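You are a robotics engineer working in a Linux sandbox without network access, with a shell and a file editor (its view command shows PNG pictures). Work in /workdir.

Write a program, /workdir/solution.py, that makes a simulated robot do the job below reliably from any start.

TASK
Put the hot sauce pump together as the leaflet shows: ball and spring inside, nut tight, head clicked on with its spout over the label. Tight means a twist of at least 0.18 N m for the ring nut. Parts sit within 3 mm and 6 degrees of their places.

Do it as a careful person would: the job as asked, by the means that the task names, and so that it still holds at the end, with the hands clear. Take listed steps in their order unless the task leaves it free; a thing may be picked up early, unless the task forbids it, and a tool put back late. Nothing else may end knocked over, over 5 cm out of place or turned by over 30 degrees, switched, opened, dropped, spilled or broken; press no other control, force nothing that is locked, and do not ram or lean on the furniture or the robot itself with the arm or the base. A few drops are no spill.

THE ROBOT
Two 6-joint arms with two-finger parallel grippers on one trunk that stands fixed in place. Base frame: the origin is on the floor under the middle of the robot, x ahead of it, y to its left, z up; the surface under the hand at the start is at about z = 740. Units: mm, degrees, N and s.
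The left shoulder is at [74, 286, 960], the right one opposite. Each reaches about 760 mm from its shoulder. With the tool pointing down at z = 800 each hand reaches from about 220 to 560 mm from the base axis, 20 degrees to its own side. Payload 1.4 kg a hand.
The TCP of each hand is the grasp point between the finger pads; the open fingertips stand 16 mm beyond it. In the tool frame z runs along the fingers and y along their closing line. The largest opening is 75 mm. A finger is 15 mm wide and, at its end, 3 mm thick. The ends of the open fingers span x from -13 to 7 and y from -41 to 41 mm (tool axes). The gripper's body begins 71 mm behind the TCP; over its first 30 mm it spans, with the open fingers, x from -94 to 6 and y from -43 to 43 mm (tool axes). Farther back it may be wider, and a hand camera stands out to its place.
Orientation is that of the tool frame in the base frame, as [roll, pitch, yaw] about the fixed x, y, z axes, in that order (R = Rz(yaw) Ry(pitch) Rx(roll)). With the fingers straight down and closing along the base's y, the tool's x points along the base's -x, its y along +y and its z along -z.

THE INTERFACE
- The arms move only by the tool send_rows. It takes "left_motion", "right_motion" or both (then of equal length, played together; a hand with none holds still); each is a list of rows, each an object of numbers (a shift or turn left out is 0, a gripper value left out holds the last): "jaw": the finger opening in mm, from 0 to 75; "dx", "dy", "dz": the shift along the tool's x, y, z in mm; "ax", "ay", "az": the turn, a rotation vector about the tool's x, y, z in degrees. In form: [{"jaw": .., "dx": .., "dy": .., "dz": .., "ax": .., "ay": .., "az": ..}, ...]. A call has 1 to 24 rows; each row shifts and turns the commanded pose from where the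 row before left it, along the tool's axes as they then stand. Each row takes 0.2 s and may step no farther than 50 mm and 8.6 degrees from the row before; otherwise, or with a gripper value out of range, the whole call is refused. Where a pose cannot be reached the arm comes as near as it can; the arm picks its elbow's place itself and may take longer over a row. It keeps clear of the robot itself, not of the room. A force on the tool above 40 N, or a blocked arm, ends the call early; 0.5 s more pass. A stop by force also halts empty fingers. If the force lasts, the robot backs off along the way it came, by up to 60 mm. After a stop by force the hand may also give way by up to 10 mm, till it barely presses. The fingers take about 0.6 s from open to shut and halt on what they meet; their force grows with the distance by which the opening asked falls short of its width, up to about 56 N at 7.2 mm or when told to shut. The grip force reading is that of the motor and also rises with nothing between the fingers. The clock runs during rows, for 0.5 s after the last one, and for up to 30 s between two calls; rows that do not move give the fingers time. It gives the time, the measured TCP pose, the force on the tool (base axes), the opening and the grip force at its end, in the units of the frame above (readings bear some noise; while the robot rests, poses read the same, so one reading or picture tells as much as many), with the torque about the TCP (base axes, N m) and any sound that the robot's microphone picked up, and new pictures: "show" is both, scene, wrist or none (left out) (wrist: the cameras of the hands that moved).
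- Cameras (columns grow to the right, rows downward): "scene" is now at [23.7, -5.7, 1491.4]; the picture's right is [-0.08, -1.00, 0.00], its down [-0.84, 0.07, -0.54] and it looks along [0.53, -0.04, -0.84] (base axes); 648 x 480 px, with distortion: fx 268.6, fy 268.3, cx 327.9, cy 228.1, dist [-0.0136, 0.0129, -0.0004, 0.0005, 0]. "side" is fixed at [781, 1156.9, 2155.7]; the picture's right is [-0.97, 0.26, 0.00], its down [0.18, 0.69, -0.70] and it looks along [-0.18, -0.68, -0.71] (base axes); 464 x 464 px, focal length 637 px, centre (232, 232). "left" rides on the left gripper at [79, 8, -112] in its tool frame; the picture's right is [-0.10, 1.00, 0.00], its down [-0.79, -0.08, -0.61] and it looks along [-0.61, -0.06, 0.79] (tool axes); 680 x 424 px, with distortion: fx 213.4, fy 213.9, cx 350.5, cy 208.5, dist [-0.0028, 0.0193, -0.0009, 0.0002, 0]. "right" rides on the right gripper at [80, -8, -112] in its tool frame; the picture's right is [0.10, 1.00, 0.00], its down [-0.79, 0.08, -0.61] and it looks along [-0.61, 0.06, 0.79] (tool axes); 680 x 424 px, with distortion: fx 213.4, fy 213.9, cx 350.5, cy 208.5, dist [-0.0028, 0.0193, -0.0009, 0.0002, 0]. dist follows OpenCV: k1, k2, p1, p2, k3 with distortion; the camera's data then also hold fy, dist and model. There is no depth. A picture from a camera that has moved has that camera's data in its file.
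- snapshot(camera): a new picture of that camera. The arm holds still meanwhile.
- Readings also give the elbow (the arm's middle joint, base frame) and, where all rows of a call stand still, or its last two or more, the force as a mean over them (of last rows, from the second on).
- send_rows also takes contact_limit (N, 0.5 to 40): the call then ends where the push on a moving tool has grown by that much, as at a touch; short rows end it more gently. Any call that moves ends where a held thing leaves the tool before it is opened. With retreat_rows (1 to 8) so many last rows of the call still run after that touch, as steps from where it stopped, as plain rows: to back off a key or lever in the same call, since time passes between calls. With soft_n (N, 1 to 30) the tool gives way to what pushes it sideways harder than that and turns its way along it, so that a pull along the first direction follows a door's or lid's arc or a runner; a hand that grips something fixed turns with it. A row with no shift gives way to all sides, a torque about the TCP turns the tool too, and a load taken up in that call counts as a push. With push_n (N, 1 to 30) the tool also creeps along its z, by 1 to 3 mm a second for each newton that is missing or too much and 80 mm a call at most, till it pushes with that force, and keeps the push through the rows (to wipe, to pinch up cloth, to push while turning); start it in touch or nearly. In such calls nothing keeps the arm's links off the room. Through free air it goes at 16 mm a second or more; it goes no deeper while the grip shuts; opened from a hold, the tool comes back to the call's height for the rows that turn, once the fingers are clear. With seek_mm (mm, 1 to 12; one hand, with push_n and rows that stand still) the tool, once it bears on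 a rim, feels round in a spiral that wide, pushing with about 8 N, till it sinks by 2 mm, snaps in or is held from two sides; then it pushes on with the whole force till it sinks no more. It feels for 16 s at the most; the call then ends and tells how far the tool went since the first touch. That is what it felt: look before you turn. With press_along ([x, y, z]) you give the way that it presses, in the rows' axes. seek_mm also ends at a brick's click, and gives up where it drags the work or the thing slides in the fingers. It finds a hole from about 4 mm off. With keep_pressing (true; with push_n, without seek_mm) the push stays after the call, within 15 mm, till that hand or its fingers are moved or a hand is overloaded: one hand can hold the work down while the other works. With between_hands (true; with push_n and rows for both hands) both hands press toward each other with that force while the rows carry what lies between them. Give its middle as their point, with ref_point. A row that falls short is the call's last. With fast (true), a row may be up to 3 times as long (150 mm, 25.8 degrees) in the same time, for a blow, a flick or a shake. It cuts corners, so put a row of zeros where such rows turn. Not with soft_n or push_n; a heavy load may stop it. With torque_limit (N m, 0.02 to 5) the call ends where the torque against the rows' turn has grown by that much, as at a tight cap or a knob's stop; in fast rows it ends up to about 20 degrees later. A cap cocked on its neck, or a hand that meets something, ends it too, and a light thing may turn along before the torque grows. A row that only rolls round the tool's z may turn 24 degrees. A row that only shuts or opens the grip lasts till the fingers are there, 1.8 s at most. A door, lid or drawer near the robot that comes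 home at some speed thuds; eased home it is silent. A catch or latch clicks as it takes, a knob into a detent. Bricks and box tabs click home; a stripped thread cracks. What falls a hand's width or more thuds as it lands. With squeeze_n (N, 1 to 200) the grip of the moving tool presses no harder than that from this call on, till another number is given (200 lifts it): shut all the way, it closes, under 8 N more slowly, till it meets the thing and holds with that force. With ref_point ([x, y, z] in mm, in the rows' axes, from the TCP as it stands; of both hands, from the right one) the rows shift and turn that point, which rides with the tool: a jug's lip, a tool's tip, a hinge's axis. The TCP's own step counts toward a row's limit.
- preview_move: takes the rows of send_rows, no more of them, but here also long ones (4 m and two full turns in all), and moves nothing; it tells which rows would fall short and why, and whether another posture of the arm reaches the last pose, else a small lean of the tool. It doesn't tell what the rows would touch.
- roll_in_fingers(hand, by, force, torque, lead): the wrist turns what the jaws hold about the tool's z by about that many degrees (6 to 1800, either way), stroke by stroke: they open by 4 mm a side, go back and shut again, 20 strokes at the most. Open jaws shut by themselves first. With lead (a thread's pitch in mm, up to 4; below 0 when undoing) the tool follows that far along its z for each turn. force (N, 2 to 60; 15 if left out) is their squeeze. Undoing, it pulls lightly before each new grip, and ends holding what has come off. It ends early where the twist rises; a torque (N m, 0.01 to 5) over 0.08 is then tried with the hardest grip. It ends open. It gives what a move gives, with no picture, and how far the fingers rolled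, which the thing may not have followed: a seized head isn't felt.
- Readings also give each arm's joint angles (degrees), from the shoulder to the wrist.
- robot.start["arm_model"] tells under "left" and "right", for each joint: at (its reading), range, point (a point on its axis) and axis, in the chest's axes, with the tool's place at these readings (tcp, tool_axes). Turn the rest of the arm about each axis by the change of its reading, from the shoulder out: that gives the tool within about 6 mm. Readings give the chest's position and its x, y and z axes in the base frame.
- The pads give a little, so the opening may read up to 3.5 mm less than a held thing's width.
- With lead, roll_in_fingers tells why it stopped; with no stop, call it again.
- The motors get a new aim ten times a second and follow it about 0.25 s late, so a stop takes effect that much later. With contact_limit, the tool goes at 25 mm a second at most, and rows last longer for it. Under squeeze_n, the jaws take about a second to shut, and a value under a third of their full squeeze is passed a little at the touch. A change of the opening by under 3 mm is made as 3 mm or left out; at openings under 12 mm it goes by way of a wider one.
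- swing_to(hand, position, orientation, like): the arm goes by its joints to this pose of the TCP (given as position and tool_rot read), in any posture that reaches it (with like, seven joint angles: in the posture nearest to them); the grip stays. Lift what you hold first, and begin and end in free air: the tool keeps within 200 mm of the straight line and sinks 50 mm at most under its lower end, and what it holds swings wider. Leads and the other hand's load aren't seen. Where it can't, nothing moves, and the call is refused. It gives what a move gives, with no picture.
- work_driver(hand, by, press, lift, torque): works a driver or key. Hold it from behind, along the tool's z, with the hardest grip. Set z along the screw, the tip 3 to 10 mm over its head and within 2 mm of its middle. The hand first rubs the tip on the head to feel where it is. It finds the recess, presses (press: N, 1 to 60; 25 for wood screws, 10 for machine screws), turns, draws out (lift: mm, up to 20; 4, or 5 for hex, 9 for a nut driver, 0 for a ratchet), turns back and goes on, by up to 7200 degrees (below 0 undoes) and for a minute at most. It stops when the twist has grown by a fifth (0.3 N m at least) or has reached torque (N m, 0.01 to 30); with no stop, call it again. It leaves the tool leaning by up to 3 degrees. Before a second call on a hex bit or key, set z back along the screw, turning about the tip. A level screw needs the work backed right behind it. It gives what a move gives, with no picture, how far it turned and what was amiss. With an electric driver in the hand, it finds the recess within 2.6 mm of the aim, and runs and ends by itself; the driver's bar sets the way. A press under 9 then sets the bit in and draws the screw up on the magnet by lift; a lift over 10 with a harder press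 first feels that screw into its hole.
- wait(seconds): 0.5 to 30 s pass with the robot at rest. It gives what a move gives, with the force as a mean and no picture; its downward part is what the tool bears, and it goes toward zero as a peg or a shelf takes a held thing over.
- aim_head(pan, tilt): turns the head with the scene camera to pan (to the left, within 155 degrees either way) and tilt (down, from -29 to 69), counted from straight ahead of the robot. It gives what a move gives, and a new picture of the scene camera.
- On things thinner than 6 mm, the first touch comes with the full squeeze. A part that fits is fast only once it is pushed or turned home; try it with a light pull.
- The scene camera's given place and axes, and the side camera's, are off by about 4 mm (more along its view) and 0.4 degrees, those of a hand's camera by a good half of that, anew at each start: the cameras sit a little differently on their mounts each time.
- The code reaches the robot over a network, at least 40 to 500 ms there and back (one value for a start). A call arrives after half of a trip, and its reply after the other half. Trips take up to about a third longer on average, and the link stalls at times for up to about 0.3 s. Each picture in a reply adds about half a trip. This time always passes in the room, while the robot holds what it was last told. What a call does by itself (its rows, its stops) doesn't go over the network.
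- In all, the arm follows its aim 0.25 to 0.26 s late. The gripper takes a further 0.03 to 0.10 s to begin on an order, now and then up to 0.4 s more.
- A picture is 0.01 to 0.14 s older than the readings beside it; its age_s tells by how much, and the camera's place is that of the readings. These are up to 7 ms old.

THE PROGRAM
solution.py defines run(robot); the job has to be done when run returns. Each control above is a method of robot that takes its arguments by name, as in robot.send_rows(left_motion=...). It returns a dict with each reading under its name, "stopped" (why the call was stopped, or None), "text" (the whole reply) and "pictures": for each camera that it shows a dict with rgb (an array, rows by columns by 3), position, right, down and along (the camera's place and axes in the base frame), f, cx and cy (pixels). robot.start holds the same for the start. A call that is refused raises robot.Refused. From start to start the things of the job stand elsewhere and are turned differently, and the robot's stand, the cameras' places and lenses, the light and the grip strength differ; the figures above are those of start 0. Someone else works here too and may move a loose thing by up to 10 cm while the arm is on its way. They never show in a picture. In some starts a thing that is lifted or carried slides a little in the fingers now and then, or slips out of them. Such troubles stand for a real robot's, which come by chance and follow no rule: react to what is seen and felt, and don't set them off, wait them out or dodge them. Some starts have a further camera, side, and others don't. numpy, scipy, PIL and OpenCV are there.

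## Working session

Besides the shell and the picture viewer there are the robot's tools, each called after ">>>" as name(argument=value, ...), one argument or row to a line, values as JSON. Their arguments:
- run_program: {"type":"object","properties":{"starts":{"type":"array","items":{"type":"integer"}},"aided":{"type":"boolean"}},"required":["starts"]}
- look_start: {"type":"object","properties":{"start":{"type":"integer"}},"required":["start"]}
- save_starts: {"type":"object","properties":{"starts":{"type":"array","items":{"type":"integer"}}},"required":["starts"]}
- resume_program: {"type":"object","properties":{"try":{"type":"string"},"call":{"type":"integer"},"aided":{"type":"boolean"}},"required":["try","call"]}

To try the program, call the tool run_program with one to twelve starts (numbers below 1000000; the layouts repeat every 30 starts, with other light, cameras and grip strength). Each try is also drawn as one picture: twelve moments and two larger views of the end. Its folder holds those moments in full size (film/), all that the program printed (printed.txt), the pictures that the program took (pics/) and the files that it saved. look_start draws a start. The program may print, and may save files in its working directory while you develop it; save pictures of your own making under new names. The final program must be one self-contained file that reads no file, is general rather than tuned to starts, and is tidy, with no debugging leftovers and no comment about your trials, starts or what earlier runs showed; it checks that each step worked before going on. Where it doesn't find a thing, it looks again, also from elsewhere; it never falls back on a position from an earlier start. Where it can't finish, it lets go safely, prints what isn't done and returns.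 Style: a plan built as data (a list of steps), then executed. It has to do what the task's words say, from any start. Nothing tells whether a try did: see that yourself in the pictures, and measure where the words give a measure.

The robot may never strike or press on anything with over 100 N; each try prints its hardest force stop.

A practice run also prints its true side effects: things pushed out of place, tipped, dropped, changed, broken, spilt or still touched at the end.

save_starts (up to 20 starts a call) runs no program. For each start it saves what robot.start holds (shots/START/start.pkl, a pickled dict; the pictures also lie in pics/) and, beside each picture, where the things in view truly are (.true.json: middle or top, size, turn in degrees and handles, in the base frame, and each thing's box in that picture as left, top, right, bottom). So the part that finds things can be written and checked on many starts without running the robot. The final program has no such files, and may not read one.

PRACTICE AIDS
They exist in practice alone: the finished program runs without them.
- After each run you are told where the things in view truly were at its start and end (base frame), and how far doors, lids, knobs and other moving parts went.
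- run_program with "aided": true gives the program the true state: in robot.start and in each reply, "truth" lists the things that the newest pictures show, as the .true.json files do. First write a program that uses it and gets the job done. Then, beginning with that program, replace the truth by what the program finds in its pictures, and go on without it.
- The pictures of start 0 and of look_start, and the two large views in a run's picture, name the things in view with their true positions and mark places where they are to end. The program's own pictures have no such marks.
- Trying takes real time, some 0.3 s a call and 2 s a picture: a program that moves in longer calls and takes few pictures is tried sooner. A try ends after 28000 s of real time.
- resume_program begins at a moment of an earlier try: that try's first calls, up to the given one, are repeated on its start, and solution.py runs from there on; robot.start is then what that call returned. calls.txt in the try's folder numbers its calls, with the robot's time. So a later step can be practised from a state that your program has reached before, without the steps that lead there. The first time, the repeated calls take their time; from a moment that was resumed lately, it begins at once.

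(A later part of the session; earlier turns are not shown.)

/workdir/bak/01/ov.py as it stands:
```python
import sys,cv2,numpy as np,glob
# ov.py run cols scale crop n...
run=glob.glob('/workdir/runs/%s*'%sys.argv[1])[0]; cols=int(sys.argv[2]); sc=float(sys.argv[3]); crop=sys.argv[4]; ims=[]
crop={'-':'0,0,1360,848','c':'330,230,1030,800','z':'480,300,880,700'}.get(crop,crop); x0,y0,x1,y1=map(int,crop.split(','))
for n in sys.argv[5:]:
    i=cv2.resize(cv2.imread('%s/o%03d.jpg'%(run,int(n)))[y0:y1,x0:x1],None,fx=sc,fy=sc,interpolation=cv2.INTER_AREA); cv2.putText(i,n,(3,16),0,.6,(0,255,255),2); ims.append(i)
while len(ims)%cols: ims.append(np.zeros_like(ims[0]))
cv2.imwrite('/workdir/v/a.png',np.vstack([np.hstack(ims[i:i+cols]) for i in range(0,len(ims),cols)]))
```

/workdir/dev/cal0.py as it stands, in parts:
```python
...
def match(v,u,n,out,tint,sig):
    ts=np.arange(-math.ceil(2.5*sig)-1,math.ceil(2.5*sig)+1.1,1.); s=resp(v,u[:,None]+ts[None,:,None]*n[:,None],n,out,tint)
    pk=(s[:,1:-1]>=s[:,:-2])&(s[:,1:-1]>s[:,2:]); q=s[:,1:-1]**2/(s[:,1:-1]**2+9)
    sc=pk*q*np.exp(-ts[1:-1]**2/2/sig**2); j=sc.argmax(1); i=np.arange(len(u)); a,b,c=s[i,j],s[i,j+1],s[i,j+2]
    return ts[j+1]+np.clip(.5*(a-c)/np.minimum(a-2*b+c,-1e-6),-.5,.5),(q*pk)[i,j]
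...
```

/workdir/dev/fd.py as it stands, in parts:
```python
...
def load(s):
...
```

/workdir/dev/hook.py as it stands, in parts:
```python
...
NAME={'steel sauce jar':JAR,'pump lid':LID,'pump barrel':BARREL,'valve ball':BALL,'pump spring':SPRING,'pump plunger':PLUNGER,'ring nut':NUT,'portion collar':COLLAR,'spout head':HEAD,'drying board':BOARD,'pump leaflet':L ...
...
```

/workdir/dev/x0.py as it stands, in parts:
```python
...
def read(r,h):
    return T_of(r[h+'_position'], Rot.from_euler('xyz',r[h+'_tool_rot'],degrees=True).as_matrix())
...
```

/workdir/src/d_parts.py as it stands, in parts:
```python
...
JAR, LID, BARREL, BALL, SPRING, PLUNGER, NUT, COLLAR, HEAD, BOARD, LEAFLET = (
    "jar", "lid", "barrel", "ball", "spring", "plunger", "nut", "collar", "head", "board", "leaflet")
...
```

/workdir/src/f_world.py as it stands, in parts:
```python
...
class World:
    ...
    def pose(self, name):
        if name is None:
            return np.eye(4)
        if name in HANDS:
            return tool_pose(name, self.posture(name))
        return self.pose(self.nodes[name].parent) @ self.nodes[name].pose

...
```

```bash
cd /workdir && cat src/i_eyes.py src/k_scout.py; cat dev/hook.py dev/hook2.py dev/d1.py; cat dev/lo.sh dev/rep.sh dev/lu.py
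```

```text
# --------------------------------------------------------------------------- looking

TRACKING_RANGE = 430.0


class Eyes:
    def __init__(self, rig, world):
        self.rig, self.world = rig, world
        self.finger_fits = dict.fromkeys(HANDS, 0)
        self.view, self.scores, self.open_view = None, {}, {}
        self.ignored = {LEAFLET}
        for hand in HANDS:
            picture = rig.reply["pictures"][hand]
            axes = Rotation.from_matrix(np.c_[picture["right"], picture["down"], picture["along"]]).as_matrix()
            seat = inverse(rig.read_pose(hand)) @ frame(picture["position"], axes)
            world.put(camera_of(hand), world.pose(hand) @ seat, CAMERA_SEAT, hand)

    def develop(self, hand):
        """The hand's picture in the latest reply, with its own gripper left out."""
        world, opening = self.world, self.rig.width(hand)
        view = View(self.rig.reply["pictures"][hand])
        if self.finger_fits[hand] < 4 and opening > 70:
            fit = world.fit(view, hand, hand, finger_outline(opening))
            if fit.score > 0.55:
                world.absorb(hand, hand, fit)
                self.finger_fits[hand] += 1
        view.cover([carry(inverse(world.nodes[camera_of(hand)].pose), hull) for hull in gripper_hulls(opening)])
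        if opening > 70:
            self.open_view[hand] = view
        return view

    def study(self, hand, ignore=None):
        """Bring what is known up to date from the latest picture; gives the score of each thing that it should show."""
        world = self.world
        self.view, self.scores = self.develop(hand), {}
        for name in world.known():
            eye = inverse(world.seen_from(name, camera_of(hand))[0])[:3, 3]
            edge_on = name == JAR and eye[2] < KINDS[JAR].height + 20
            if name not in self.ignored and name != ignore and norm(eye) < TRACKING_RANGE and not edge_on:
                self.track(hand, name)
        return self.scores

    def track(self, hand, name, closely=False):
        """Fit a thing where it is expected; if it is loose and fits badly there, also a little way off.
        A held thing looks the same in every picture, so its fit counts only when asked for or when it has slid."""
        world, parent = self.world, self.world.nodes[name].parent
        fit, news = world.fit(self.view, hand, name), closely or parent != hand
        if fit.edges is None or fit.edges.share < 0.2:
            return
        if (fit.score < 0.68 or fit.surprise > 3.5) and parent not in KINDS:
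            strict = world.cov.copy()
            steepness = unit(world.pose(camera_of(hand))[:3, 3] - world.pose(name)[:3, 3])[2]
            world.slacken(name, 1.0 if parent else min(steepness / 0.55, 1.0) ** 2)
            if parent != hand and max(self.scores.values(), default=0) < 0.68:
                world.slacken(hand)
            shifted = world.fit(self.view, hand, name)
            turned = norm(gap(shifted.pose, world.seen_from(name, camera_of(hand))[0])[3:]) if parent == hand else 0.0
            if shifted.score > max(fit.score + (0.08 if fit.surprise < 3.5 else -0.02), np.interp(turned, (3, 12), (0.48, 0.62))):
                fit, news = shifted, True
            else:
                world.cov = strict
        self.scores[name] = fit.score
        if news and fit.score > GOOD_FIT:
            world.absorb(hand, name, fit)

    def look(self, hand):
        self.rig.hold(hand, show="wrist")
        return self.study(hand)


# --------------------------------------------------------------------------- going round and searching

# Heading toward the middle, reach, height, tilt and roll of the tool for a first look over the table.
SURVEY = ((-25, 300, 1000, 2, 0), (-12, 430, 1000, 14, 15), (20, 440, 1000, 15, -10),
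          (22, 260, 1000, -2, 0), (45, 420, 1000, 12, -35), (55, 330, 980, 0, 35))
OUTLOOKS = [(heading, reach, height, np.interp(reach, (300, 540), (0, 35)), roll) for heading, reach, height, roll in
            itertools.product(range(-45, 76, 15), range(220, 541, 80), (905, 990), (-55, 0, 55))]
NEARBY = 170.0
SURE_FIT = 0.56
GOOD_RATING = 0.62
LEAST_RATING = 0.52


def outlook(hand, heading, reach, height, tilt, roll):
    m = MIRROR[hand]
    place = flat(SHOULDER[hand]) + reach * toward(m * heading) + height * Z
    return posture_for(hand, frame(place, pointing(m * heading, tilt) @ turn(m * roll * Z)))


class Scout:
    def __init__(self, robot):
        self.world = World()
        self.rig = Rig(robot, self.world)
        self.eyes = Eyes(self.rig, self.world)
        self.planner = Planner(self.world)
        self.finder = Finder(self.world)
        self.last_seen = {}

    def note(self, *things):
        pass

    def travel(self, hand, posture, **options):
        rig = self.rig
        if room_in_joints(posture) < -2:
            raise Trouble(f"the {hand} arm cannot reach that far")
        rig.trim[hand] = np.zeros(6)
        rig.play(hand, self.planner.route(hand, rig.goal[hand], posture, rig.width(hand)), **options)

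    def is_parked(self, hand):
        return np.abs(self.rig.goal[hand] - PARKED).max() < 5

    def park(self, hand):
        if not self.is_parked(hand):
            self.travel(hand, PARKED)
            self.rig.anchor(hand)

    def go_to(self, hand, pose):
        """Make way for a hand, take it to a pose and look from there."""
        self.park(other_hand(hand))
        self.travel(hand, posture_for(hand, pose))
        self.rig.anchor(hand)
        return self.settle(hand, pose, fade=8)

    def settle(self, hand, pose, ignore=None, **options):
        """Ease to a pose in free air and look from there."""
        self.rig.ease(hand, pose, show="wrist", **options)
        self.rig.learn_sag(hand)
        return self.eyes.study(hand, ignore)

    def tour(self, stops):
        """A picture from each of these hands and postures."""
        shots = []
        for hand, posture in sorted(stops, key=lambda stop: (stop[0], stop[1][0])):
            self.park(other_hand(hand))
            if self.rig.width(hand) < OPEN - 3:
                self.rig.set_jaw(hand, OPEN)
            self.travel(hand, posture, show="wrist")
            self.eyes.study(hand)
            shots.append(Shot(hand, self.world.joints[hand], self.eyes.view))
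        return shots

    def visible(self, hand, tool, points):
        """Which of the points a hand's camera would show from a tool pose."""
        world = self.world
        camera = tool @ world.nodes[camera_of(hand)].pose
        seen = self.eyes.open_view[hand].shows(carry(inverse(camera), points))
        for name in world.known():
            back = inverse(tool @ world.nodes[name].pose if name == world.held_by(hand) else world.pose(name))
            seen[seen] = KINDS[name].shape.depth(carry(back, camera[:3, 3]), carry(back, points[seen])) < 0.5
        return seen

    def best_outlooks(self, points, count):
        """Hands and postures that between them see the points from close by and from several sides."""
        world, obstacles, stops, sight = self.world, self.planner.obstacles(), [], []
        for hand in HANDS:
            postures = np.array([outlook(hand, *entry) for entry in OUTLOOKS])
            postures = postures[room_in_joints(postures) > 5]
            for posture in postures[self.planner.clearance(hand, postures, hand_spheres(OPEN), obstacles) > 28]:
                tool = tool_pose(hand, posture)
                distances = np.linalg.norm(points - carry(tool, world.nodes[camera_of(hand)].pose[:3, 3]), axis=1)
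                stops.append((hand, posture))
                sight.append(self.visible(hand, tool, points) * np.minimum(230 / distances, 1) ** 2)
        chosen, sight, wanted = [], np.array(sight), np.ones(len(points))
        places = np.array([tool_pose(*stop)[:3, 3] for stop in stops])
        for _ in range(count):
            best = (sight @ wanted).argmax()
            chosen.append(stops[best])
            wanted = wanted * (1 - 0.7 * sight[best])
            sight[np.linalg.norm(places - places[best], axis=1) < 70] *= 0.1
        return chosen

    def lose(self, name):
        """Note that a thing, with all that it carries, is not where it was thought to be."""
        world = self.world
        self.last_seen[name] = place = world.pose(name)[:3, 3]
        if name == world.root(JAR):
            top = max(world.pose(part)[2, 3] + KINDS[part].height for part in world.known() if world.root(part) == name)
            self.planner.shunned[name] = (Shape([Round(195, TABLE, top)]), frame(flat(place)), math.inf)
        world.forget(name)

    def doubt(self, name):
        """Note that a thing could not be taken where it seemed to be."""
        if self.world.nodes[name].parent is None:
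            self.finder.misses[name].append(self.world.pose(name))
            self.lose(name)

    def search(self, name):
        """Unless a thing is known, look for it: round its last place, then all over the table. Tells if it is known."""
        world, shots = self.world, []
        likely = self.last_seen.get(name, world.pose(BOARD)[:3, 3] if BOARD in world.known() else None)
        for middle, radius, count, least in ((likely, NEARBY, 5, GOOD_RATING), (TABLE * Z, math.inf, 14, LEAST_RATING)):
            if name not in world.known() and middle is not None:
                cells = GROUND[:170:10, ::10].reshape(-1, 3) + 20 * Z
                cells = cells[np.linalg.norm((cells - middle)[:, :2], axis=1) < 0.7 * radius]
                shots += self.tour(self.best_outlooks(cells, count)) if len(cells) else []
                self.identify(name, shots, middle, radius, least)
        return name in world.known()

    def locate(self, name):
        if not self.search(name):
            raise Trouble(f"the {name} is nowhere to be seen")

    def locate_all(self):
        """Find whatever is missing, so that nothing gets put on it or pushed into it."""
        for name, kind in KINDS.items():
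            if kind.pinch:
                self.locate(name)

    def identify(self, name, shots, middle=TABLE * Z, radius=math.inf, least=LEAST_RATING):
        """Find a thing in the pictures; where they leave a doubt, closer ones are added to them."""
        found = self.finder.candidates(name, shots, middle, radius)
        self.note("found", name, found)
        rivals = [other for other in found if other.rating() > found[0].rating() - 0.12][:3]
        if found and (found[0].score < SURE_FIT or any(distinct(name, found[0].pose, other.pose) for other in rivals)):
            places = np.array([carry(other.pose, KINDS[name].height / 2 * Z) for other in rivals])
            shots += self.tour(self.best_outlooks(places, 4))
            found = self.finder.candidates(name, shots, middle, radius)
            self.note("found", name, found)
        if found:
            best = found[0] if found[0].score > SURE_FIT else self.finder.reconsidered(name, found[:3], shots)
            self.note("best", name, best)
            if best.rating() > least:
                self.finder.accept(name, best, shots)
                self.planner.shunned.pop(name, None)
                if name == self.world.root(JAR):
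                    self.find_label(shots)

    def find_label(self, shots):
        """Turn the jar's frame so that the label is on its -y side."""
        world, vote = self.world, self.finder.label_vote(shots)
        if abs(vote) < 0.1:
            sides = carry(world.pose(JAR), [(0, -85, 65), (0, 85, 65)])
            vote = self.finder.label_vote(shots + self.tour(self.best_outlooks(sides, 4)))
        self.note("label vote", vote)
        if vote < 0:
            node = world.nodes[world.root(JAR)]
            node.pose = node.pose @ frame(axes=turn(180 * Z))

    def survey(self):
        rig = self.rig
        for hand in HANDS:
            rig.anchor(hand)
            rig.play(hand, spaced(hand, [rig.goal[hand], np.r_[PARKED[0], RAISED[1:]]]))
            self.park(hand)
        shots = self.tour([(hand, outlook(hand, *entry)) for hand in HANDS for entry in SURVEY])
        for name in KINDS:
            if name == LEAFLET:
                for guess in self.finder.guesses(name, shots, TABLE * Z, math.inf)[:1]:
                    self.world.put(name, guess.pose, ON_TABLE)
            elif name not in self.world.known():
                self.identify(name, shots)
        self.world.table = self.finder.table_corners(shots)
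        self.note("table", self.world.table.tolist())
        self.locate_all()



# ======================= development hooks
import sys, os, pickle, time, traceback
np.set_printoptions(precision=2, suppress=True, linewidth=170)
NAME={'steel sauce jar':JAR,'pump lid':LID,'pump barrel':BARREL,'valve ball':BALL,'pump spring':SPRING,'pump plunger':PLUNGER,'ring nut':NUT,'portion collar':COLLAR,'spout head':HEAD,'drying board':BOARD,'pump leaflet':LEAFLET}
def tpose(t):
    T=frame([*t['centre'][:2],t['foot_top_z'][0]],turn(Z*t['yaw']))
    if t['name']=='pump leaflet': return T@frame([0,-96.5,0])
    return T@frame([0,42.5,0]) if t['name']=='spout head' else T
import types
_m=sys.modules['sol']=types.ModuleType('sol')
for _k,_v in list(globals().items()):
    if isinstance(_v,type) and _v.__module__==__name__: _v.__module__='sol'; setattr(_m,_k,_v)
class Dev: studying=False; n=0; calls=0; truth={}; log=[]; fits={}; worker=None; keep=True
class Proxy:
    def __init__(s,r): s._r=r; s.start=r.start; s.Refused=r.Refused; s.upd(r.start)
    def upd(s,x):
        for t in x.get('truth',[]) or []: Dev.truth[NAME.get(t['name'],t['name'])]=t
    def __getattr__(s,k):
        f=getattr(s._r,k)
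        def g(**a):
            Dev.calls+=1; x=f(**a); s.upd(x)
            import re
            m=re.findall(r'(?im)^.*(?:sound|heard|click|thud|crack).*$',x.get('text',''))
            if m: print('   SOUND',m)
            if x.get('stopped'): print('   STOPPED',k,x['stopped'])
            return x
        return g
def tt(*names): return ' | '.join('%s %s z%s yaw%s tilt%s'%(n,[int(c) for c in Dev.truth[n]['centre'][:2]],[int(c) for c in Dev.truth[n]['foot_top_z']],Dev.truth[n]['yaw'],Dev.truth[n]['tilt']) for n in names if n in Dev.truth)
Candidate.__repr__=lambda c:'(%d %d %d m%.2f s%.2f%s)'%(*c.pose[:3,3],c.match,c.score,(' L',' I')[int(c.pose[2,2]<-.7)]*int(is_fallen(c.pose))+(' P%d'%angle_between(c.pose[:3,2],Z))*(c.spread is PROPPED))
def _note(self,*a): print('  [%d %.0fs]'%(Dev.calls,self.rig.reply['clock']),*a); sys.stdout.flush()
Scout.note=_note
_fit=World.fit
def _f(self,view,hand,name,shape=None):
    f=_fit(self,view,hand,name,shape)
    if name not in Dev.fits or not Dev.studying: Dev.fits[name]=f
    elif f.score>max(Dev.fits[name].score+.07,.5): print('      shifted',name,'%.2f->%.2f'%(Dev.fits[name].score,f.score),gap(f.pose,Dev.fits[name].pose)); Dev.fits[name]=f
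    return f
World.fit=_f
_study=Eyes.study
def _s(self,hand,*a,**k):
    Dev.fits={}; Dev.n+=1
    if Dev.keep: pickle.dump((hand,{k:v for k,v in self.rig.reply.items() if k!='pictures'}|{'pictures':{hand:self.rig.reply['pictures'][hand]}},self.world),open('w%03d.pkl'%Dev.n,'wb'))
    Dev.studying=True; r=_study(self,hand,*a,**k); v=self.view; Dev.studying=False
    im=cv2.resize((255*(v.colour[:,:,::-1]/255.)**.75).astype(np.uint8),None,fx=2,fy=2,interpolation=cv2.INTER_CUBIC)
    for n,f in Dev.fits.items():
        if f.edges is None: continue
        for p in f.edges.pixels*2+.5: cv2.circle(im,tuple((p*8).astype(int)),7,(0,255,0) if f.score>GOOD_FIT else (255,0,255),-1,cv2.LINE_AA,3)
    cv2.imwrite('o%03d.jpg'%Dev.n,im[::-1,::-1],[1,88])
    print('    pic',Dev.n,hand[0],' '.join('%s %.2f'%x for x in self.scores.items())); return r
Eyes.study=_s
def _bare(v):
    v=copy.copy(v); v.__dict__={k:x for k,x in v.__dict__.items() if k in ('focal','centre','lens','free')}; return v
def ckpt(w,tag):
    r=w.rig.robot; w.rig.robot=None; v=w.eyes.view; w.eyes.view=None; ov=w.eyes.open_view; w.eyes.open_view={h:_bare(x) for h,x in ov.items()}
    pickle.dump(w,open('ck_%s.pkl'%tag,'wb')); w.rig.robot=r; w.eyes.view=v; w.eyes.open_view=ov; print('CKPT',tag,'call',Dev.calls); sys.stdout.flush()
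def restore(robot,path):
    w=pickle.load(open(path,'rb')); w.rig.robot=robot; w.planner.__dict__.setdefault('failed',[]); w.planner.margins=AMPLE; w.world.__dict__.setdefault('table',WORK_AREA); w.finder.__dict__.setdefault('misses',{n:[] for n in KINDS}); return w
def begin(robot):
    sys.stdout=open('out.txt','w',buffering=1); return Proxy(robot)
def from_truth(w):
    for n,t in Dev.truth.items():
        if n in KINDS and n not in w.world.known(): w.world.put(n,tpose(t),ON_TABLE)
_sag=Rig.learn_sag
def _ls(self,hand):
    0 and print('      sag goal',self.goal[hand].round(0),'short',self.goal[hand]-self.world.joints[hand]-self.world.error[hand][:6],'trim',self.trim[hand]); _sag(self,hand)
Rig.learn_sag=_ls
def refresh(w):
    w.rig.hold('right',show='both')
    for n in w.world.known():
        if w.world.nodes[n].parent is None and n in Dev.truth and norm(tpose(Dev.truth[n])[:2,3]-w.world.pose(n)[:2,3])>25: print('MOVED',n); w.world.put(n,tpose(Dev.truth[n]),ON_TABLE)


_carry_out=carry_out
def carry_out(worker,step):
    print('=====',step.what); t=time.process_time(); r=_carry_out(worker,step)
    n=step.fitting.part if step.fitting else HEAD if 'spout' in step.what else JAR
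    print('  TRUTH',tt(*(KINDS if step in (PLAN[0],PLAN[-1]) else dict.fromkeys([n,JAR,PLUNGER if n in (NUT,COLLAR,HEAD) else n,NUT if 'nut' in step.what else n]))).replace(' | ','\n     | ' if step in (PLAN[0],PLAN[-1]) else ' | '),'cpu %.0f'%(time.process_time()-t))
    if step is PLAN[0]: print('  FOUND',' | '.join('%s %s'%(k,worker.world.pose(k)[:2,3].round()) for k in worker.world.known()))
    if step in PLAN: ckpt(worker,str(PLAN.index(step)))
    return r
for _c,_k,_i in ((Handler,'pick',0),(Handler,'set_down',1),(Handler,'drag_jar',None)):
    def _w(f=getattr(_c,_k),k=_k,i=_i):
        def g(self,*a,**kw):
            try: return f(self,*a,**kw)
            finally: print('   after',k,tt(JAR if i is None else a[i]))
        return g
    setattr(_c,_k,_w())
_ti=Trouble.__init__
def _tinit(s,*a): _ti(s,*a); print('  !! TROUBLE',*a,'@',' < '.join(f.name for f in traceback.extract_stack()[-2:-8:-1] if f.name not in ('g','_s')))
Trouble.__init__=_tinit
_rec=Handler.recover
def _r2(self):
    e=sys.exc_info(); print('  recover; truth:',tt(*[n for n in KINDS if n not in (LEAFLET,BOARD)])); return _rec(self)
Handler.recover=_r2
def _traced(f):
    def g(*a):
        try: return f(*a)
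        except Trouble: raise
        except Exception: print('  !! EXC'); traceback.print_exc(file=sys.stdout); raise
    return g
for _st in PLAN: _st.skill=_traced(_st.skill)
Handler.recover=_traced(Handler.recover)
_run=run
def run(robot):
    robot=begin(robot)
    try: _run(robot)
    except Exception: traceback.print_exc(file=sys.stdout)
grep -v '^ *pic' /workdir/runs/$1/out.txt | grep -v 'shifted\|recover;\|!! TROUBLE\|brought\|pick miss\|CKPT\|best ' | sed -E 's/([0-9]\.[0-9]{2})[0-9]+/\1/g' | cut -c1-${W:-150} | sed -n "${2:-1},${3:-130}p"
cd /workdir; date; for d in runs/$1_*; do echo "#### $d"; grep -E "TROUBLE|EXC|s\] spout|confirm lid|slipped|Not done" $d/out.txt | sed -E 's/; the commanded pose is now the measured one//; s/([0-9]\.[0-9][0-9])[0-9]+/\1/g' | cut -c1-190 | uniq -c | head -${N:-24}; tail -13 $d/out.txt | grep -E "head \[|ball \[" | paste -sd' '; done
exec(open('/workdir/dev/base.py').read())
import re
for d in sorted(glob.glob('/workdir/runs/0[34]*')):
    try: L=open(d+'/out.txt').read().split('===== put the lid')[1].split('=====')[0].splitlines()
    except Exception: continue
    pic=None; T={}; van=None; last=None
    for l in L:
        m=re.match(r'\s+pic (\d+) (\w) (.*)',l)
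        if m:
            pic=int(m[1])
            try: h,rep,w=pickle.load(open('%s/w%03d.pkl'%(d,pic),'rb'))
            except Exception: break
            for t in rep.get('truth') or []: T[NAME.get(t['name'])]=t
            if w.held_by(h)==LID and 'jar' in m[3] and norm(flat(w.pose(LID)[:3,3]-w.pose(JAR)[:3,3]))>30: van=(w.pose(LID)[:2,3]-w.pose(JAR)[:2,3]).round()
        if 'brought 118' in l and JAR in T:
            e=np.array([float(x) for x in l.split('[')[-1].strip(' ]').split()])
            tr=np.r_[np.subtract(T[LID]['centre'][:2],T[JAR]['centre'][:2]),wrap(T[LID]['yaw']-T[JAR]['yaw'],180)]
            last=(tr,tr-e[[0,1,5]],T[LID]['tilt'])
        if 'brought 106' in l and last:
            print(d[-12:],h[0],'true',last[0],'err',last[1].round(1),'tilt',last[2],'van',van,'z',l.split('[')[-1].split()[2],'jaryaw',T[JAR]['yaw']); last=None
```

```bash
cd /workdir && ls runs | tail -8; awk '/===== put the portion collar/,/===== click/' runs/048_start161/out.txt | grep -v '^ *pic' | cut -c1-170 | head -120
```

```text
046_start179
047_start157
048_start153
048_start154
048_start158
048_start159
048_start161
048_start162
===== put the portion collar over the rod
  [326 1044s] fit collar right 20.325435749290516 10.0
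  [332 1063s] pick miss [-1.05 -0.32  0.48]
  [334 1067s] grip 22.7 28.4
   after pick collar [358, -263] z[773, 787] yaw-123.0 tilt0
  [339 1081s] brought 106 [ 3.35 -1.95 -2.41  0.53  1.54  0.39]
  [340 1086s] brought 86 [-1.08  0.57 -1.69  0.63  1.4  -1.24]
  [341 1090s] brought 86 [-2.67  1.38 -1.77  0.57  1.13 -0.26]
  [342 1094s] brought 86 [-0.38  3.22 -1.09 -0.15  0.08  0.23]
  [343 1099s] brought 86 [ 1.02  1.68  0.53  0.3  -0.33  0.11]
  [344 1103s] brought 86 [ 0.23 -1.57 -1.36 -0.09  0.04  0.16]
  [345 1107s] brought 86 [ 1.28  0.23  0.73 -0.01 -0.2   0.16]
  [346 1111s] brought 86 [ 0.27 -0.77 -0.13 -0.08  0.05 -0.09]
  [347 1116s] brought 73 [ 1.32  0.78  6.82  0.56 -0.68  0.18]
  [349 1122s] brought 106 [-0.51 -0.12  0.34 -0.05  0.03  0.35]
      shifted lid 0.30->0.54 [-4.62  4.31  4.27 -0.13  0.22  0.37]
  [353 1131s] brought 106 [ 2.81 -2.98 -1.49  0.49  1.21  0.81]
  [354 1136s] brought 86 [ 2.48  2.94  0.14  0.13 -0.01 -0.82]
  [355 1140s] brought 86 [ 0.45  0.79 -0.41 -0.16 -0.05 -0.28]
  [356 1144s] brought 86 [ 0.66  0.43  0.01  0.03 -0.18 -0.04]
  [357 1149s] brought 73 [ 1.29  0.19  6.94  0.71 -0.79 -0.07]
  [361 1172s] brought 73 [ 2.97  0.89  6.61  0.79 -1.06 -0.26]
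  [363 1179s] brought 106 [ 0.43  0.5   0.18  0.08  0.02 -0.04]
      shifted lid 0.32->0.50 [-3.74  4.13  1.49 -0.12 -1.37 -0.44]
  [367 1188s] brought 106 [-1.48 -2.46 -0.4   0.7   0.88 -1.13]
  [368 1192s] brought 86 [-3.61  1.   -2.48 -0.15  0.51 -0.19]
  [369 1196s] brought 86 [-1.1   0.67 -0.57  0.16  0.3  -0.  ]
  [370 1201s] brought 86 [-0.41  1.02 -0.42  0.1   0.16 -0.13]
  [371 1205s] brought 86 [ 0.73 -0.44  0.17  0.15 -0.03 -0.11]
  [372 1209s] brought 73 [ 1.05  0.53  5.52  0.76 -0.51 -0.06]
  [376 1232s] brought 73 [ 2.33  1.91  5.06  0.86 -0.75  0.03]
  [377 1237s] brought 56 [ 2.67  2.41 21.53  1.79 -1.96 -0.19]
  [381 1262s] brought 56 [ 6.28  1.61 21.06  1.62 -2.44 -0.03]
  [383 1270s] brought 106 [-1.43 -0.27 -2.04 -0.16  0.24  0.11]
  [387 1278s] brought 106 [ 1.64 -4.35  0.07 -0.19  0.12 -0.07]
  [388 1283s] brought 86 [ 0.96  0.22  0.03  0.19  0.04 -0.29]
  [389 1287s] brought 86 [ 0.51 -0.2  -1.13  0.03  0.14 -0.1 ]
  [390 1291s] brought 73 [ 1.48  0.96  4.97  0.6  -0.49  0.01]
  [391 1296s] brought 56 [ 3.2   0.52 20.91  1.81 -1.97 -0.06]
  [395 1320s] brought 56 [ 7.39  0.95 20.55  1.67 -2.62 -0.3 ]
  [397 1328s] brought 106 [-0.42  0.08  0.25  0.08  0.23  0.13]
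  [401 1337s] brought 106 [-0.63 -0.62 -2.6  -0.25  0.27  0.21]
  [402 1342s] brought 86 [ 0.35  1.46  1.34  0.21 -0.04  0.05]
  [403 1346s] brought 86 [-0.32 -0.67 -1.19 -0.05  0.19 -0.32]
  [404 1350s] brought 73 [ 0.53  0.67  4.51  0.56 -0.4  -0.19]
  [405 1354s] brought 56 [ 2.64  1.23 20.56  1.44 -1.74  0.  ]
  [409 1379s] brought 56 [ 5.48  1.41 20.3   1.31 -2.34  0.11]
  [411 1386s] brought 106 [-1.02  0.34 -0.27 -0.04  0.18 -0.01]
  !! TROUBLE the collar does not go in @ insert < install < fit < carry_out < carry_out
put the portion collar over the rod: the collar does not go in
  recover; truth: lid [312, -53] z[845, 875] yaw-161.0 tilt0 | jar [312, -52] z[740, 853] yaw19.0 tilt0 | nut [312, -53] z[861, 882] yaw73.0 tilt0 | head [443, 233] z[740
  [420 1408s] set down [ 6.29 -1.03  2.64 -0.25 -1.26 -0.09]
  [421 1410s] set down [ 5.68  0.11  1.4   0.03 -1.24 -0.13]
   after set_down collar [385, -234] z[740, 754] yaw-120.0 tilt0
  [424 1417s] fit collar right 20.527721606023896 10.0
  [430 1432s] pick miss [-0.36 -1.33  1.57]
  [432 1436s] grip 22.4 28.2
   after pick collar [384, -234] z[771, 786] yaw-122.0 tilt1
  [437 1451s] brought 106 [-0.16 -4.56 -3.59 -0.45  0.58 -0.2 ]
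  [438 1456s] brought 86 [ 0.57 -0.18 -0.91 -0.05  0.18 -0.24]
  [439 1460s] brought 73 [-0.36 -0.77  5.73  0.49 -0.69 -0.17]
  [441 1466s] brought 106 [-0.66 -1.09 -2.13 -0.4   0.32  0.38]
  [445 1475s] brought 106 [ 2.2  -4.09 -1.06 -0.04  0.35 -0.35]
  [446 1480s] brought 86 [-1.52 -0.17 -1.52 -0.29  0.14 -0.36]
  [447 1484s] brought 86 [-0.22 -0.43  0.12 -0.05  0.01 -0.21]
  [448 1488s] brought 73 [ 0.12  0.21  5.18  0.56 -0.54 -0.1 ]
  [449 1493s] brought 56 [ 0.68  0.67 21.59  1.24 -1.54 -0.16]
  [453 1517s] brought 56 [ 4.02  0.64 21.1   1.23 -2.53  0.17]
  [455 1525s] brought 106 [-0.01 -0.25 -1.27  0.01  0.18 -0.04]
  [462 1540s] brought 106 [ 5.35 -1.82 -0.87  0.19  0.88  0.8 ]
  [463 1545s] brought 86 [-0.38  0.64 -0.45  0.28  0.36 -1.27]
  [464 1549s] brought 73 [-1.66  1.05  4.39  0.51 -0.48  0.  ]
  [465 1554s] brought 56 [-0.49  1.75 21.1   1.59 -1.38 -0.15]
  [469 1578s] brought 56 [-0.51  1.79 21.33  1.53 -1.35 -0.07]
  [471 1586s] brought 106 [-0.5  -0.58 -0.24 -0.01  0.21 -0.11]
  [478 1602s] brought 106 [ 0.91 -1.04 -2.08 -0.21  0.13 -0.15]
  [479 1607s] brought 86 [-1.17  1.11 -0.73  0.01  0.16  0.02]
  [480 1611s] brought 86 [ 0.11  0.08 -0.33  0.03 -0.04 -0.28]
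  [481 1615s] brought 73 [ 0.3  -0.31  4.98  0.4  -0.66  0.05]
  [482 1620s] brought 56 [ 1.7   0.54 21.34  1.43 -2.06 -0.17]
  [486 1644s] brought 56 [ 5.04  0.57 20.84  1.24 -2.64 -0.11]
  [488 1652s] brought 106 [-0.37 -0.72  0.43  0.12  0.15 -0.24]
  [495 1666s] brought 106 [ 6.   -1.15 -0.88  0.21  0.81  0.41]
  [496 1671s] brought 86 [-1.95  0.24 -0.58  0.39  0.14 -2.04]
  [497 1676s] brought 86 [-0.64  0.48 -0.97  0.07  0.1  -0.2 ]
  [498 1680s] brought 73 [-0.35  1.87  7.8   0.87 -1.04  0.46]
  [502 1702s] brought 73 [ 0.49  1.96  7.78  0.6  -1.21  0.44]
  [504 1709s] brought 106 [-1.57 -1.44 -2.03 -0.44  0.42 -0.09]
  !! TROUBLE the collar does not go in @ insert < install < fit < carry_out < carry_out
put the portion collar over the rod: the collar does not go in
  recover; truth: lid [313, -52] z[845, 875] yaw-161.0 tilt0 | jar [312, -52] z[740, 853] yaw19.0 tilt0 | nut [313, -52] z[861, 882] yaw73.0 tilt0 | head [443, 233] z[740
      shifted lid 0.58->0.68 [ 0.76 -0.33 -1.98 -0.1  -1.79 -0.53]
   STOPPED send_rows stopped in row 16 (right hand): the held thing left the tool; the commanded pose is now the measured one
  !! TROUBLE the right arm stopped: stopped in row 16 (right hand): the held thing left the tool; the commanded pose is now the measured one @ play < travel < go_to < set
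   after set_down collar [303, -53] z[984, 1002] yaw-85.0 tilt7
putting the collar back: the right arm stopped: stopped in row 16 (right hand): the held thing left the tool; the commanded pose is now the measured one
  [518 1747s] found collar [(419 -224 739 m0.74 s0.66), (424 -224 751 m0.69 s0.34 L), (412 -217 751 m0.69 s0.33 L), (417 -214 752 m0.71 s0.33 L), (417 -231 751 m0.71 s0.3
  [518 1747s] best collar (419 -224 739 m0.74 s0.66)
  [518 1747s] fit collar right 20.835810729630555 0.0
  [524 1766s] pick miss [ 1.95 -0.63  0.27]
  [525 1770s] pick miss [ 0.97 -0.75  0.94]
  [527 1773s] grip 22.7 28.0
   after pick collar [430, -217] z[771, 785] yaw-29.0 tilt179
  [532 1790s] brought 106 [ 2.09 -0.04 -1.1  -0.29  0.04 -0.4 ]
  [533 1795s] brought 86 [-1.45 -0.12 -3.41 -0.74  0.26  0.08]
  [534 1799s] brought 86 [-0.5   0.23 -0.08 -0.31  0.    0.07]
  [535 1803s] brought 73 [ 0.14 -0.57 -0.18 -0.25  0.   -0.08]
  [536 1808s] brought 56 [ 0.27  0.46  0.67 -0.01 -0.07  0.13]
  [537 1812s] brought 43 [-0.19 -0.5  -2.16 -0.3   0.18 -0.06]
  [538 1815s] brought 37 [ 0.3  -0.75  0.21 -0.24  0.06 -0.  ]
  [541 1822s] confirm collar True 0.627177179854013 [ 0.87 -1.03  2.99 -0.07  1.29  0.09]
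  TRUTH collar [313, -53] z[882, 896] yaw77.0 tilt180 | jar [312, -52] z[740, 853] yaw19.0 tilt0 | plunger [313, -53] z[845, 926] yaw145.0 tilt0 cpu 36
CKPT 9 call 541
===== click the head on
```

```bash
cd /workdir && grep -n -B14 -A10 'STOPPED' runs/048_start158/out.txt | cut -c1-190 | head -70
```

```text
258-    pic 110 r lid 0.66
259-  [242 741s] turned 118.85409036255179 21.05224138674131 
260-    pic 111 r lid 0.66
261-  [250 764s] turned 118.69329527139755 20.063130592813 
262-    pic 112 r lid 0.68
263-  [258 788s] turned 118.70074853550992 19.07395768835042 
264-    pic 113 r lid 0.72
265-  [266 812s] turned 119.12687635359912 18.081233718737092 
266-    pic 114 r lid 0.73
267-  [274 836s] turned 118.60993684516598 17.09281757836071 
268-    pic 115 r lid 0.74
269-  [282 858s] turned 110.21601404572779 16.174350794646312 
270-    pic 116 r lid 0.94
271-    pic 117 r lid 0.94
272:   STOPPED roll_in_fingers the twist at the wrist rose to the torque asked for
273-  [288 888s] turned 16.0 16.04101746131298 
274-    pic 118 r lid 0.93
275:   STOPPED roll_in_fingers the twist at the wrist rose to the torque asked for
276-  [292 910s] turned 0.0 16.04101746131298 
277-    pic 119 r lid 0.85
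278-    pic 120 r lid 0.88
279-    pic 121 r lid 0.85
280-  TRUTH jar [308, -52] z[740, 853] yaw-88.0 tilt0 | nut [309, -52] z[861, 882] yaw-68.0 tilt0 cpu 4
281-CKPT 8 call 297
282-===== put the portion collar over the rod
283-  [297 924s] relay collar right 53.26049914992681 [370. 240.] 47.0
284-    pic 122 r head 0.83 collar 0.92
285-    pic 123 r head 0.68 collar 0.67
286-    pic 124 r head 0.77 collar 0.68
287-    pic 125 r head 0.63 collar 0.63
288-  [305 949s] pick miss [6.08 1.59 3.26]
289-    pic 126 r head 0.69 collar 0.71
290-  [306 954s] pick miss [0.61 0.57 1.54]
291-  [308 957s] grip 22.7 26.4
292-    pic 127 r head 0.80 collar 0.58
293-   after pick collar [663, -15] z[765, 780] yaw-173.0 tilt1
294-    pic 128 r collar 0.68
295:   STOPPED send_rows stopped in row 7 (right hand): the force on the tool passed its limit at 40 N (the readings are from after the stop); the commanded pose is now the measured one
296-  !! TROUBLE the right arm stopped: stopped in row 7 (right hand): the force on the tool passed its limit at 40 N (the readings are from after the stop); the commanded pose is now the me
297-   after set_down collar [359, 246] z[740, 755] yaw-137.0 tilt1
298-put the portion collar over the rod: the right arm stopped: stopped in row 7 (right hand): the force on the tool passed its limit at 40 N (the readings are from after the stop); the comm
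299-  recover; truth: lid [309, -52] z[845, 875] yaw-89.0 tilt0 | jar [308, -52] z[740, 853] yaw-88.0 tilt0 | nut [309, -52] z[861, 882] yaw-68.0 tilt0 | head [633, 103] z[740, 769] yaw-66.0
300-    pic 129 r collar 0.70
301-    pic 130 r board 0.53 collar 0.73
302-    pic 131 r board 0.68 collar 0.72
303-    pic 132 r board 0.52 collar 0.73
304-  [323 998s] set down [ 0.5  -0.31  0.48 -0.04 -0.06  0.01]
305-    pic 133 r board 0.56 collar 0.79
```

```bash
cd /workdir && cat dev/base.py dev/ov.py; cat > dev/cu.py <<'E'
exec(open('/workdir/dev/base.py').read())
import re
d=sys.argv[1]; part=sys.argv[2]; key=sys.argv[3]
L=open('/workdir/runs/'+d+'/out.txt').read().split('===== '+key)[1].split('=====')[0].splitlines()
T={}
for l in L:
    m=re.match(r'\s+pic (\d+) (\w) (.*)',l)
    if m:
        pic=int(m[1]); h,rep,w=pickle.load(open('/workdir/runs/%s/w%03d.pkl'%(d,pic),'rb'))
        for t in rep.get('truth') or []: T[NAME.get(t['name'])]=t
        sc=m[3]
    if 'brought' in l and part in T:
        e=np.array([float(x) for x in l.split('[')[-1].strip(' ]').split()])
        print(pic,l.split()[3],'est',e[:3],'true-plunger',np.subtract(T[part]['centre'],T[PLUNGER]['centre'])[:2],'tilt',T[part]['tilt'],'pl-lid',np.subtract(T[PLUNGER]['centre'],T[LID]['centre'])[:2],T[PLUNGER]['tilt'],'inhand',w.nodes[part].pose[:3,3].round(1),sc)
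E
python dev/cu.py 048_start161 collar 'put the portion' | head -40
```

```text
import sys,glob,pickle,time,os
sys.path.insert(0,'/workdir/dev')
_ns=globals()
for _f in sorted(glob.glob('/workdir/src/*.py'))+['/workdir/dev/hook.py']: exec(compile(open(_f).read(),_f,'exec'),_ns)
from plot import grid,plot
World.table=WORK_AREA
def rundir(r): return '/workdir/runs/%s_start%s'%tuple(r.split(':'))
def shot(r,n):
    h,rep,w=pickle.load(open('%s/w%03d.pkl'%(rundir(r),n),'rb')); v=View(rep['pictures'][h])
    v.cover([carry(inverse(w.nodes[camera_of(h)].pose),x) for x in gripper_hulls(rep[h+'_width'])]); return h,rep,w,v
def draw(v,fit,size=250,g=.7,text=None,dots=True):
    if fit.edges is None: return np.zeros((size,size,3),np.uint8)
    u=fit.edges.pixels; c=(u.min(0)+u.max(0))/2; h=(u.max(0)-u.min(0)).max()/2+8; k=size/2/h
    M=np.array([[-k,0,size/2+k*c[0]],[0,-k,size/2+k*c[1]]]); im=cv2.warpAffine((255*(v.colour[:,:,::-1]/255.)**g).astype(np.uint8),M,(size,size),flags=cv2.INTER_CUBIC)
    for p in u@M[:,:2].T+M[:,2] if dots else []: cv2.circle(im,tuple((p*8).astype(int)),7,(0,255,0),-1,cv2.LINE_AA,3)
    cv2.putText(im,text or '%.2f'%fit.score,(3,14),0,.5,(0,255,255)); return im
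def survey_of(s):
    f=sorted(glob.glob('/workdir/runs/*_start%d/survey.pkl'%s))[0]; log,fr,tr=pickle.load(open(f,'rb')); return log,tr
import sys,cv2,numpy as np,glob
# ov.py run cols scale crop n...
run='/workdir/runs/%s_start%s'%tuple(sys.argv[1].split(':')); cols=int(sys.argv[2]); sc=float(sys.argv[3]); crop=sys.argv[4]; ims=[]
crop={'-':'0,0,1360,848','c':'330,230,1030,800','z':'480,300,880,700'}.get(crop,crop); x0,y0,x1,y1=map(int,crop.split(','))
for n in sys.argv[5:]:
    i=cv2.resize(cv2.imread('%s/o%03d.jpg'%(run,int(n)))[y0:y1,x0:x1],None,fx=sc,fy=sc,interpolation=cv2.INTER_AREA); cv2.putText(i,n,(3,16),0,.6,(0,255,255),2); ims.append(i)
while len(ims)%cols: ims.append(np.zeros_like(ims[0]))
cv2.imwrite('/workdir/v/a.png',np.vstack([np.hstack(ims[i:i+cols]) for i in range(0,len(ims),cols)]))
144 106 est [ 3.35 -1.95 -2.41] true-plunger [-4. -2.] tilt 0 pl-lid [1. 0.] 0 inhand [ 0.4 -0.  18. ] lid 0.61 collar 0.52
145 86 est [-1.08  0.57 -1.69] true-plunger [-10.   1.] tilt 0 pl-lid [1. 0.] 0 inhand [ 0.4 -0.  18. ] lid 0.48 collar 0.41
146 86 est [-2.67  1.38 -1.77] true-plunger [-13.   1.] tilt 1 pl-lid [1. 0.] 0 inhand [ 0.4 -0.  18. ] lid 0.48 collar 0.43
147 86 est [-0.38  3.22 -1.09] true-plunger [-14.   1.] tilt 1 pl-lid [1. 0.] 0 inhand [ 0.4 -0.  18. ] lid 0.51 collar 0.41
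148 86 est [1.02 1.68 0.53] true-plunger [-12.  -1.] tilt 1 pl-lid [1. 0.] 0 inhand [ 0.4 -0.  18. ] lid 0.56 collar 0.44
149 86 est [ 0.23 -1.57 -1.36] true-plunger [-13.  -4.] tilt 1 pl-lid [1. 0.] 0 inhand [ 0.4 -0.  18. ] lid 0.56 collar 0.45
150 86 est [1.28 0.23 0.73] true-plunger [-12.  -3.] tilt 1 pl-lid [1. 0.] 0 inhand [ 0.4 -0.  18. ] lid 0.58 collar 0.42
151 86 est [ 0.27 -0.77 -0.13] true-plunger [-13.  -4.] tilt 1 pl-lid [1. 0.] 0 inhand [ 0.4 -0.  18. ] lid 0.56 collar 0.43
152 73 est [1.32 0.78 6.82] true-plunger [-12.  -2.] tilt 1 pl-lid [1. 0.] 0 inhand [ 0.4 -0.  18. ] lid 0.56 collar 0.46
153 106 est [-0.51 -0.12  0.34] true-plunger [-14.  -3.] tilt 1 pl-lid [1. 0.] 0 inhand [ 0.4 -0.  18. ] lid 0.56 collar 0.50
155 106 est [ 2.81 -2.98 -1.49] true-plunger [-5. -3.] tilt 1 pl-lid [1. 0.] 0 inhand [ 0.2 -0.1 17.9] lid 0.61 collar 0.49
156 86 est [2.48 2.94 0.14] true-plunger [-10.   1.] tilt 1 pl-lid [1. 0.] 0 inhand [ 0.2 -0.1 17.9] lid 0.52 collar 0.43
157 86 est [ 0.45  0.79 -0.41] true-plunger [-12.  -2.] tilt 1 pl-lid [1. 0.] 0 inhand [ 0.2 -0.1 17.9] lid 0.58 collar 0.44
158 86 est [0.66 0.43 0.01] true-plunger [-12.  -2.] tilt 1 pl-lid [1. 0.] 0 inhand [ 0.2 -0.1 17.9] lid 0.57 collar 0.41
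159 73 est [1.29 0.19 6.94] true-plunger [-12.  -3.] tilt 1 pl-lid [1. 0.] 0 inhand [ 0.2 -0.1 17.9] lid 0.56 collar 0.46
161 73 est [2.97 0.89 6.61] true-plunger [-10.  -2.] tilt 2 pl-lid [1. 0.] 0 inhand [ 0.2 -0.1 17.9] lid 0.57 collar 0.44
162 106 est [0.43 0.5  0.18] true-plunger [-12.  -2.] tilt 1 pl-lid [1. 0.] 0 inhand [ 0.2 -0.1 17.9] lid 0.56 collar 0.51
164 106 est [-1.48 -2.46 -0.4 ] true-plunger [-10.  -2.] tilt 1 pl-lid [1. 0.] 0 inhand [ 0.2 -0.1 17.9] lid 0.62 collar 0.51
165 86 est [-3.61  1.   -2.48] true-plunger [-12.   0.] tilt 1 pl-lid [1. 0.] 0 inhand [ 0.2 -0.1 17.9] lid 0.56 collar 0.49
166 86 est [-1.1   0.67 -0.57] true-plunger [-10.   0.] tilt 1 pl-lid [1. 0.] 0 inhand [ 0.2 -0.1 17.9] lid 0.57 collar 0.46
167 86 est [-0.41  1.02 -0.42] true-plunger [-9.  1.] tilt 1 pl-lid [1. 0.] 0 inhand [ 0.2 -0.1 17.9] lid 0.55 collar 0.44
168 86 est [ 0.73 -0.44  0.17] true-plunger [-8. -1.] tilt 1 pl-lid [1. 0.] 0 inhand [ 0.2 -0.1 17.9] lid 0.57 collar 0.47
169 73 est [1.05 0.53 5.52] true-plunger [-8.  0.] tilt 2 pl-lid [1. 0.] 0 inhand [ 0.2 -0.1 17.9] lid 0.56 collar 0.48
171 73 est [2.33 1.91 5.06] true-plunger [-7.  2.] tilt 2 pl-lid [1. 0.] 0 inhand [ 0.2 -0.1 17.9] lid 0.56 collar 0.46
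172 56 est [ 2.67  2.41 21.53] true-plunger [-6.  2.] tilt 3 pl-lid [1. 0.] 1 inhand [ 0.2 -0.1 17.9] lid 0.54 collar 0.41
174 56 est [ 6.28  1.61 21.06] true-plunger [-4.  0.] tilt 4 pl-lid [1. 1.] 1 inhand [ 0.2 -0.1 17.9] lid 0.56 collar 0.37
175 106 est [-1.43 -0.27 -2.04] true-plunger [-10.   0.] tilt 1 pl-lid [1. 0.] 0 inhand [ 0.2 -0.1 17.9] lid 0.58 collar 0.47
177 106 est [ 1.64 -4.35  0.07] true-plunger [-7. -4.] tilt 1 pl-lid [1. 0.] 0 inhand [ 0.4 -0.1 17.9] lid 0.62 collar 0.52
178 86 est [0.96 0.22 0.03] true-plunger [-8.  1.] tilt 1 pl-lid [1. 0.] 0 inhand [ 0.4 -0.1 17.9] lid 0.58 collar 0.46
179 86 est [ 0.51 -0.2  -1.13] true-plunger [-8.  0.] tilt 1 pl-lid [1. 0.] 0 inhand [ 0.4 -0.1 17.9] lid 0.54 collar 0.43
180 73 est [1.48 0.96 4.97] true-plunger [-8.  0.] tilt 2 pl-lid [1. 1.] 1 inhand [ 0.4 -0.1 17.9] lid 0.56 collar 0.45
181 56 est [ 3.2   0.52 20.91] true-plunger [-8. -1.] tilt 3 pl-lid [1. 1.] 1 inhand [ 0.4 -0.1 17.9] lid 0.51 collar 0.45
183 56 est [ 7.39  0.95 20.55] true-plunger [-3.  0.] tilt 4 pl-lid [1. 1.] 1 inhand [ 0.4 -0.1 18. ] lid 0.54 collar 0.43
184 106 est [-0.42  0.08  0.25] true-plunger [-9.  1.] tilt 2 pl-lid [0. 0.] 0 inhand [ 0.4 -0.1 18. ] lid 0.58 collar 0.53
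186 106 est [-0.63 -0.62 -2.6 ] true-plunger [-9.  0.] tilt 2 pl-lid [0. 0.] 0 inhand [ 0.4 -0.1 18.1] lid 0.59 collar 0.53
187 86 est [0.35 1.46 1.34] true-plunger [-8.  2.] tilt 2 pl-lid [0. 0.] 0 inhand [ 0.4 -0.1 18.1] lid 0.57 collar 0.46
188 86 est [-0.32 -0.67 -1.19] true-plunger [-9.  0.] tilt 2 pl-lid [0. 0.] 0 inhand [ 0.4 -0.1 18.1] lid 0.54 collar 0.40
189 73 est [0.53 0.67 4.51] true-plunger [-8.  1.] tilt 2 pl-lid [0. 0.] 0 inhand [ 0.4 -0.1 18.1] lid 0.54 collar 0.48
190 56 est [ 2.64  1.23 20.56] true-plunger [-8.  0.] tilt 3 pl-lid [1. 1.] 1 inhand [ 0.4 -0.1 18.1] lid 0.52 collar 0.47
192 56 est [ 5.48  1.41 20.3 ] true-plunger [-5.  1.] tilt 4 pl-lid [1. 1.] 1 inhand [ 0.4 -0.1 18.1] lid 0.54 collar 0.42Exception ignored on flushing sys.stdout:
BrokenPipeError: [Errno 32] Broken pipe
```

```bash
cd /workdir && awk '/===== put the portion collar/,/===== click/' runs/048_start161/out.txt | head -40 | cut -c1-150; python dev/ov.py 048:161 3 0.75 c 142 143 144 145 146 151
```

```text
===== put the portion collar over the rod
  [326 1044s] fit collar right 20.325435749290516 10.0
    pic 139 r board 0.65 collar 0.83
    pic 140 r collar 0.80
    pic 141 r collar 0.73
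  [332 1063s] pick miss [-1.05 -0.32  0.48]
  [334 1067s] grip 22.7 28.4
    pic 142 r collar 0.60
   after pick collar [358, -263] z[773, 787] yaw-123.0 tilt0
    pic 143 r lid 0.72 collar 0.47
    pic 144 r lid 0.61 collar 0.52
  [339 1081s] brought 106 [ 3.35 -1.95 -2.41  0.53  1.54  0.39]
    pic 145 r lid 0.48 collar 0.41
  [340 1086s] brought 86 [-1.08  0.57 -1.69  0.63  1.4  -1.24]
    pic 146 r lid 0.48 collar 0.43
  [341 1090s] brought 86 [-2.67  1.38 -1.77  0.57  1.13 -0.26]
    pic 147 r lid 0.51 collar 0.41
  [342 1094s] brought 86 [-0.38  3.22 -1.09 -0.15  0.08  0.23]
    pic 148 r lid 0.56 collar 0.44
  [343 1099s] brought 86 [ 1.02  1.68  0.53  0.3  -0.33  0.11]
    pic 149 r lid 0.56 collar 0.45
  [344 1103s] brought 86 [ 0.23 -1.57 -1.36 -0.09  0.04  0.16]
    pic 150 r lid 0.58 collar 0.42
  [345 1107s] brought 86 [ 1.28  0.23  0.73 -0.01 -0.2   0.16]
    pic 151 r lid 0.56 collar 0.43
  [346 1111s] brought 86 [ 0.27 -0.77 -0.13 -0.08  0.05 -0.09]
    pic 152 r lid 0.56 collar 0.46
  [347 1116s] brought 73 [ 1.32  0.78  6.82  0.56 -0.68  0.18]
    pic 153 r lid 0.56 collar 0.50
  [349 1122s] brought 106 [-0.51 -0.12  0.34 -0.05  0.03  0.35]
      shifted lid 0.30->0.54 [-4.62  4.31  4.27 -0.13  0.22  0.37]
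    pic 154 r lid 0.54 collar 0.49
    pic 155 r lid 0.61 collar 0.49
  [353 1131s] brought 106 [ 2.81 -2.98 -1.49  0.49  1.21  0.81]
    pic 156 r lid 0.52 collar 0.43
  [354 1136s] brought 86 [ 2.48  2.94  0.14  0.13 -0.01 -0.82]
    pic 157 r lid 0.58 collar 0.44
  [355 1140s] brought 86 [ 0.45  0.79 -0.41 -0.16 -0.05 -0.28]
    pic 158 r lid 0.57 collar 0.41
  [356 1144s] brought 86 [ 0.66  0.43  0.01  0.03 -0.18 -0.04]
```

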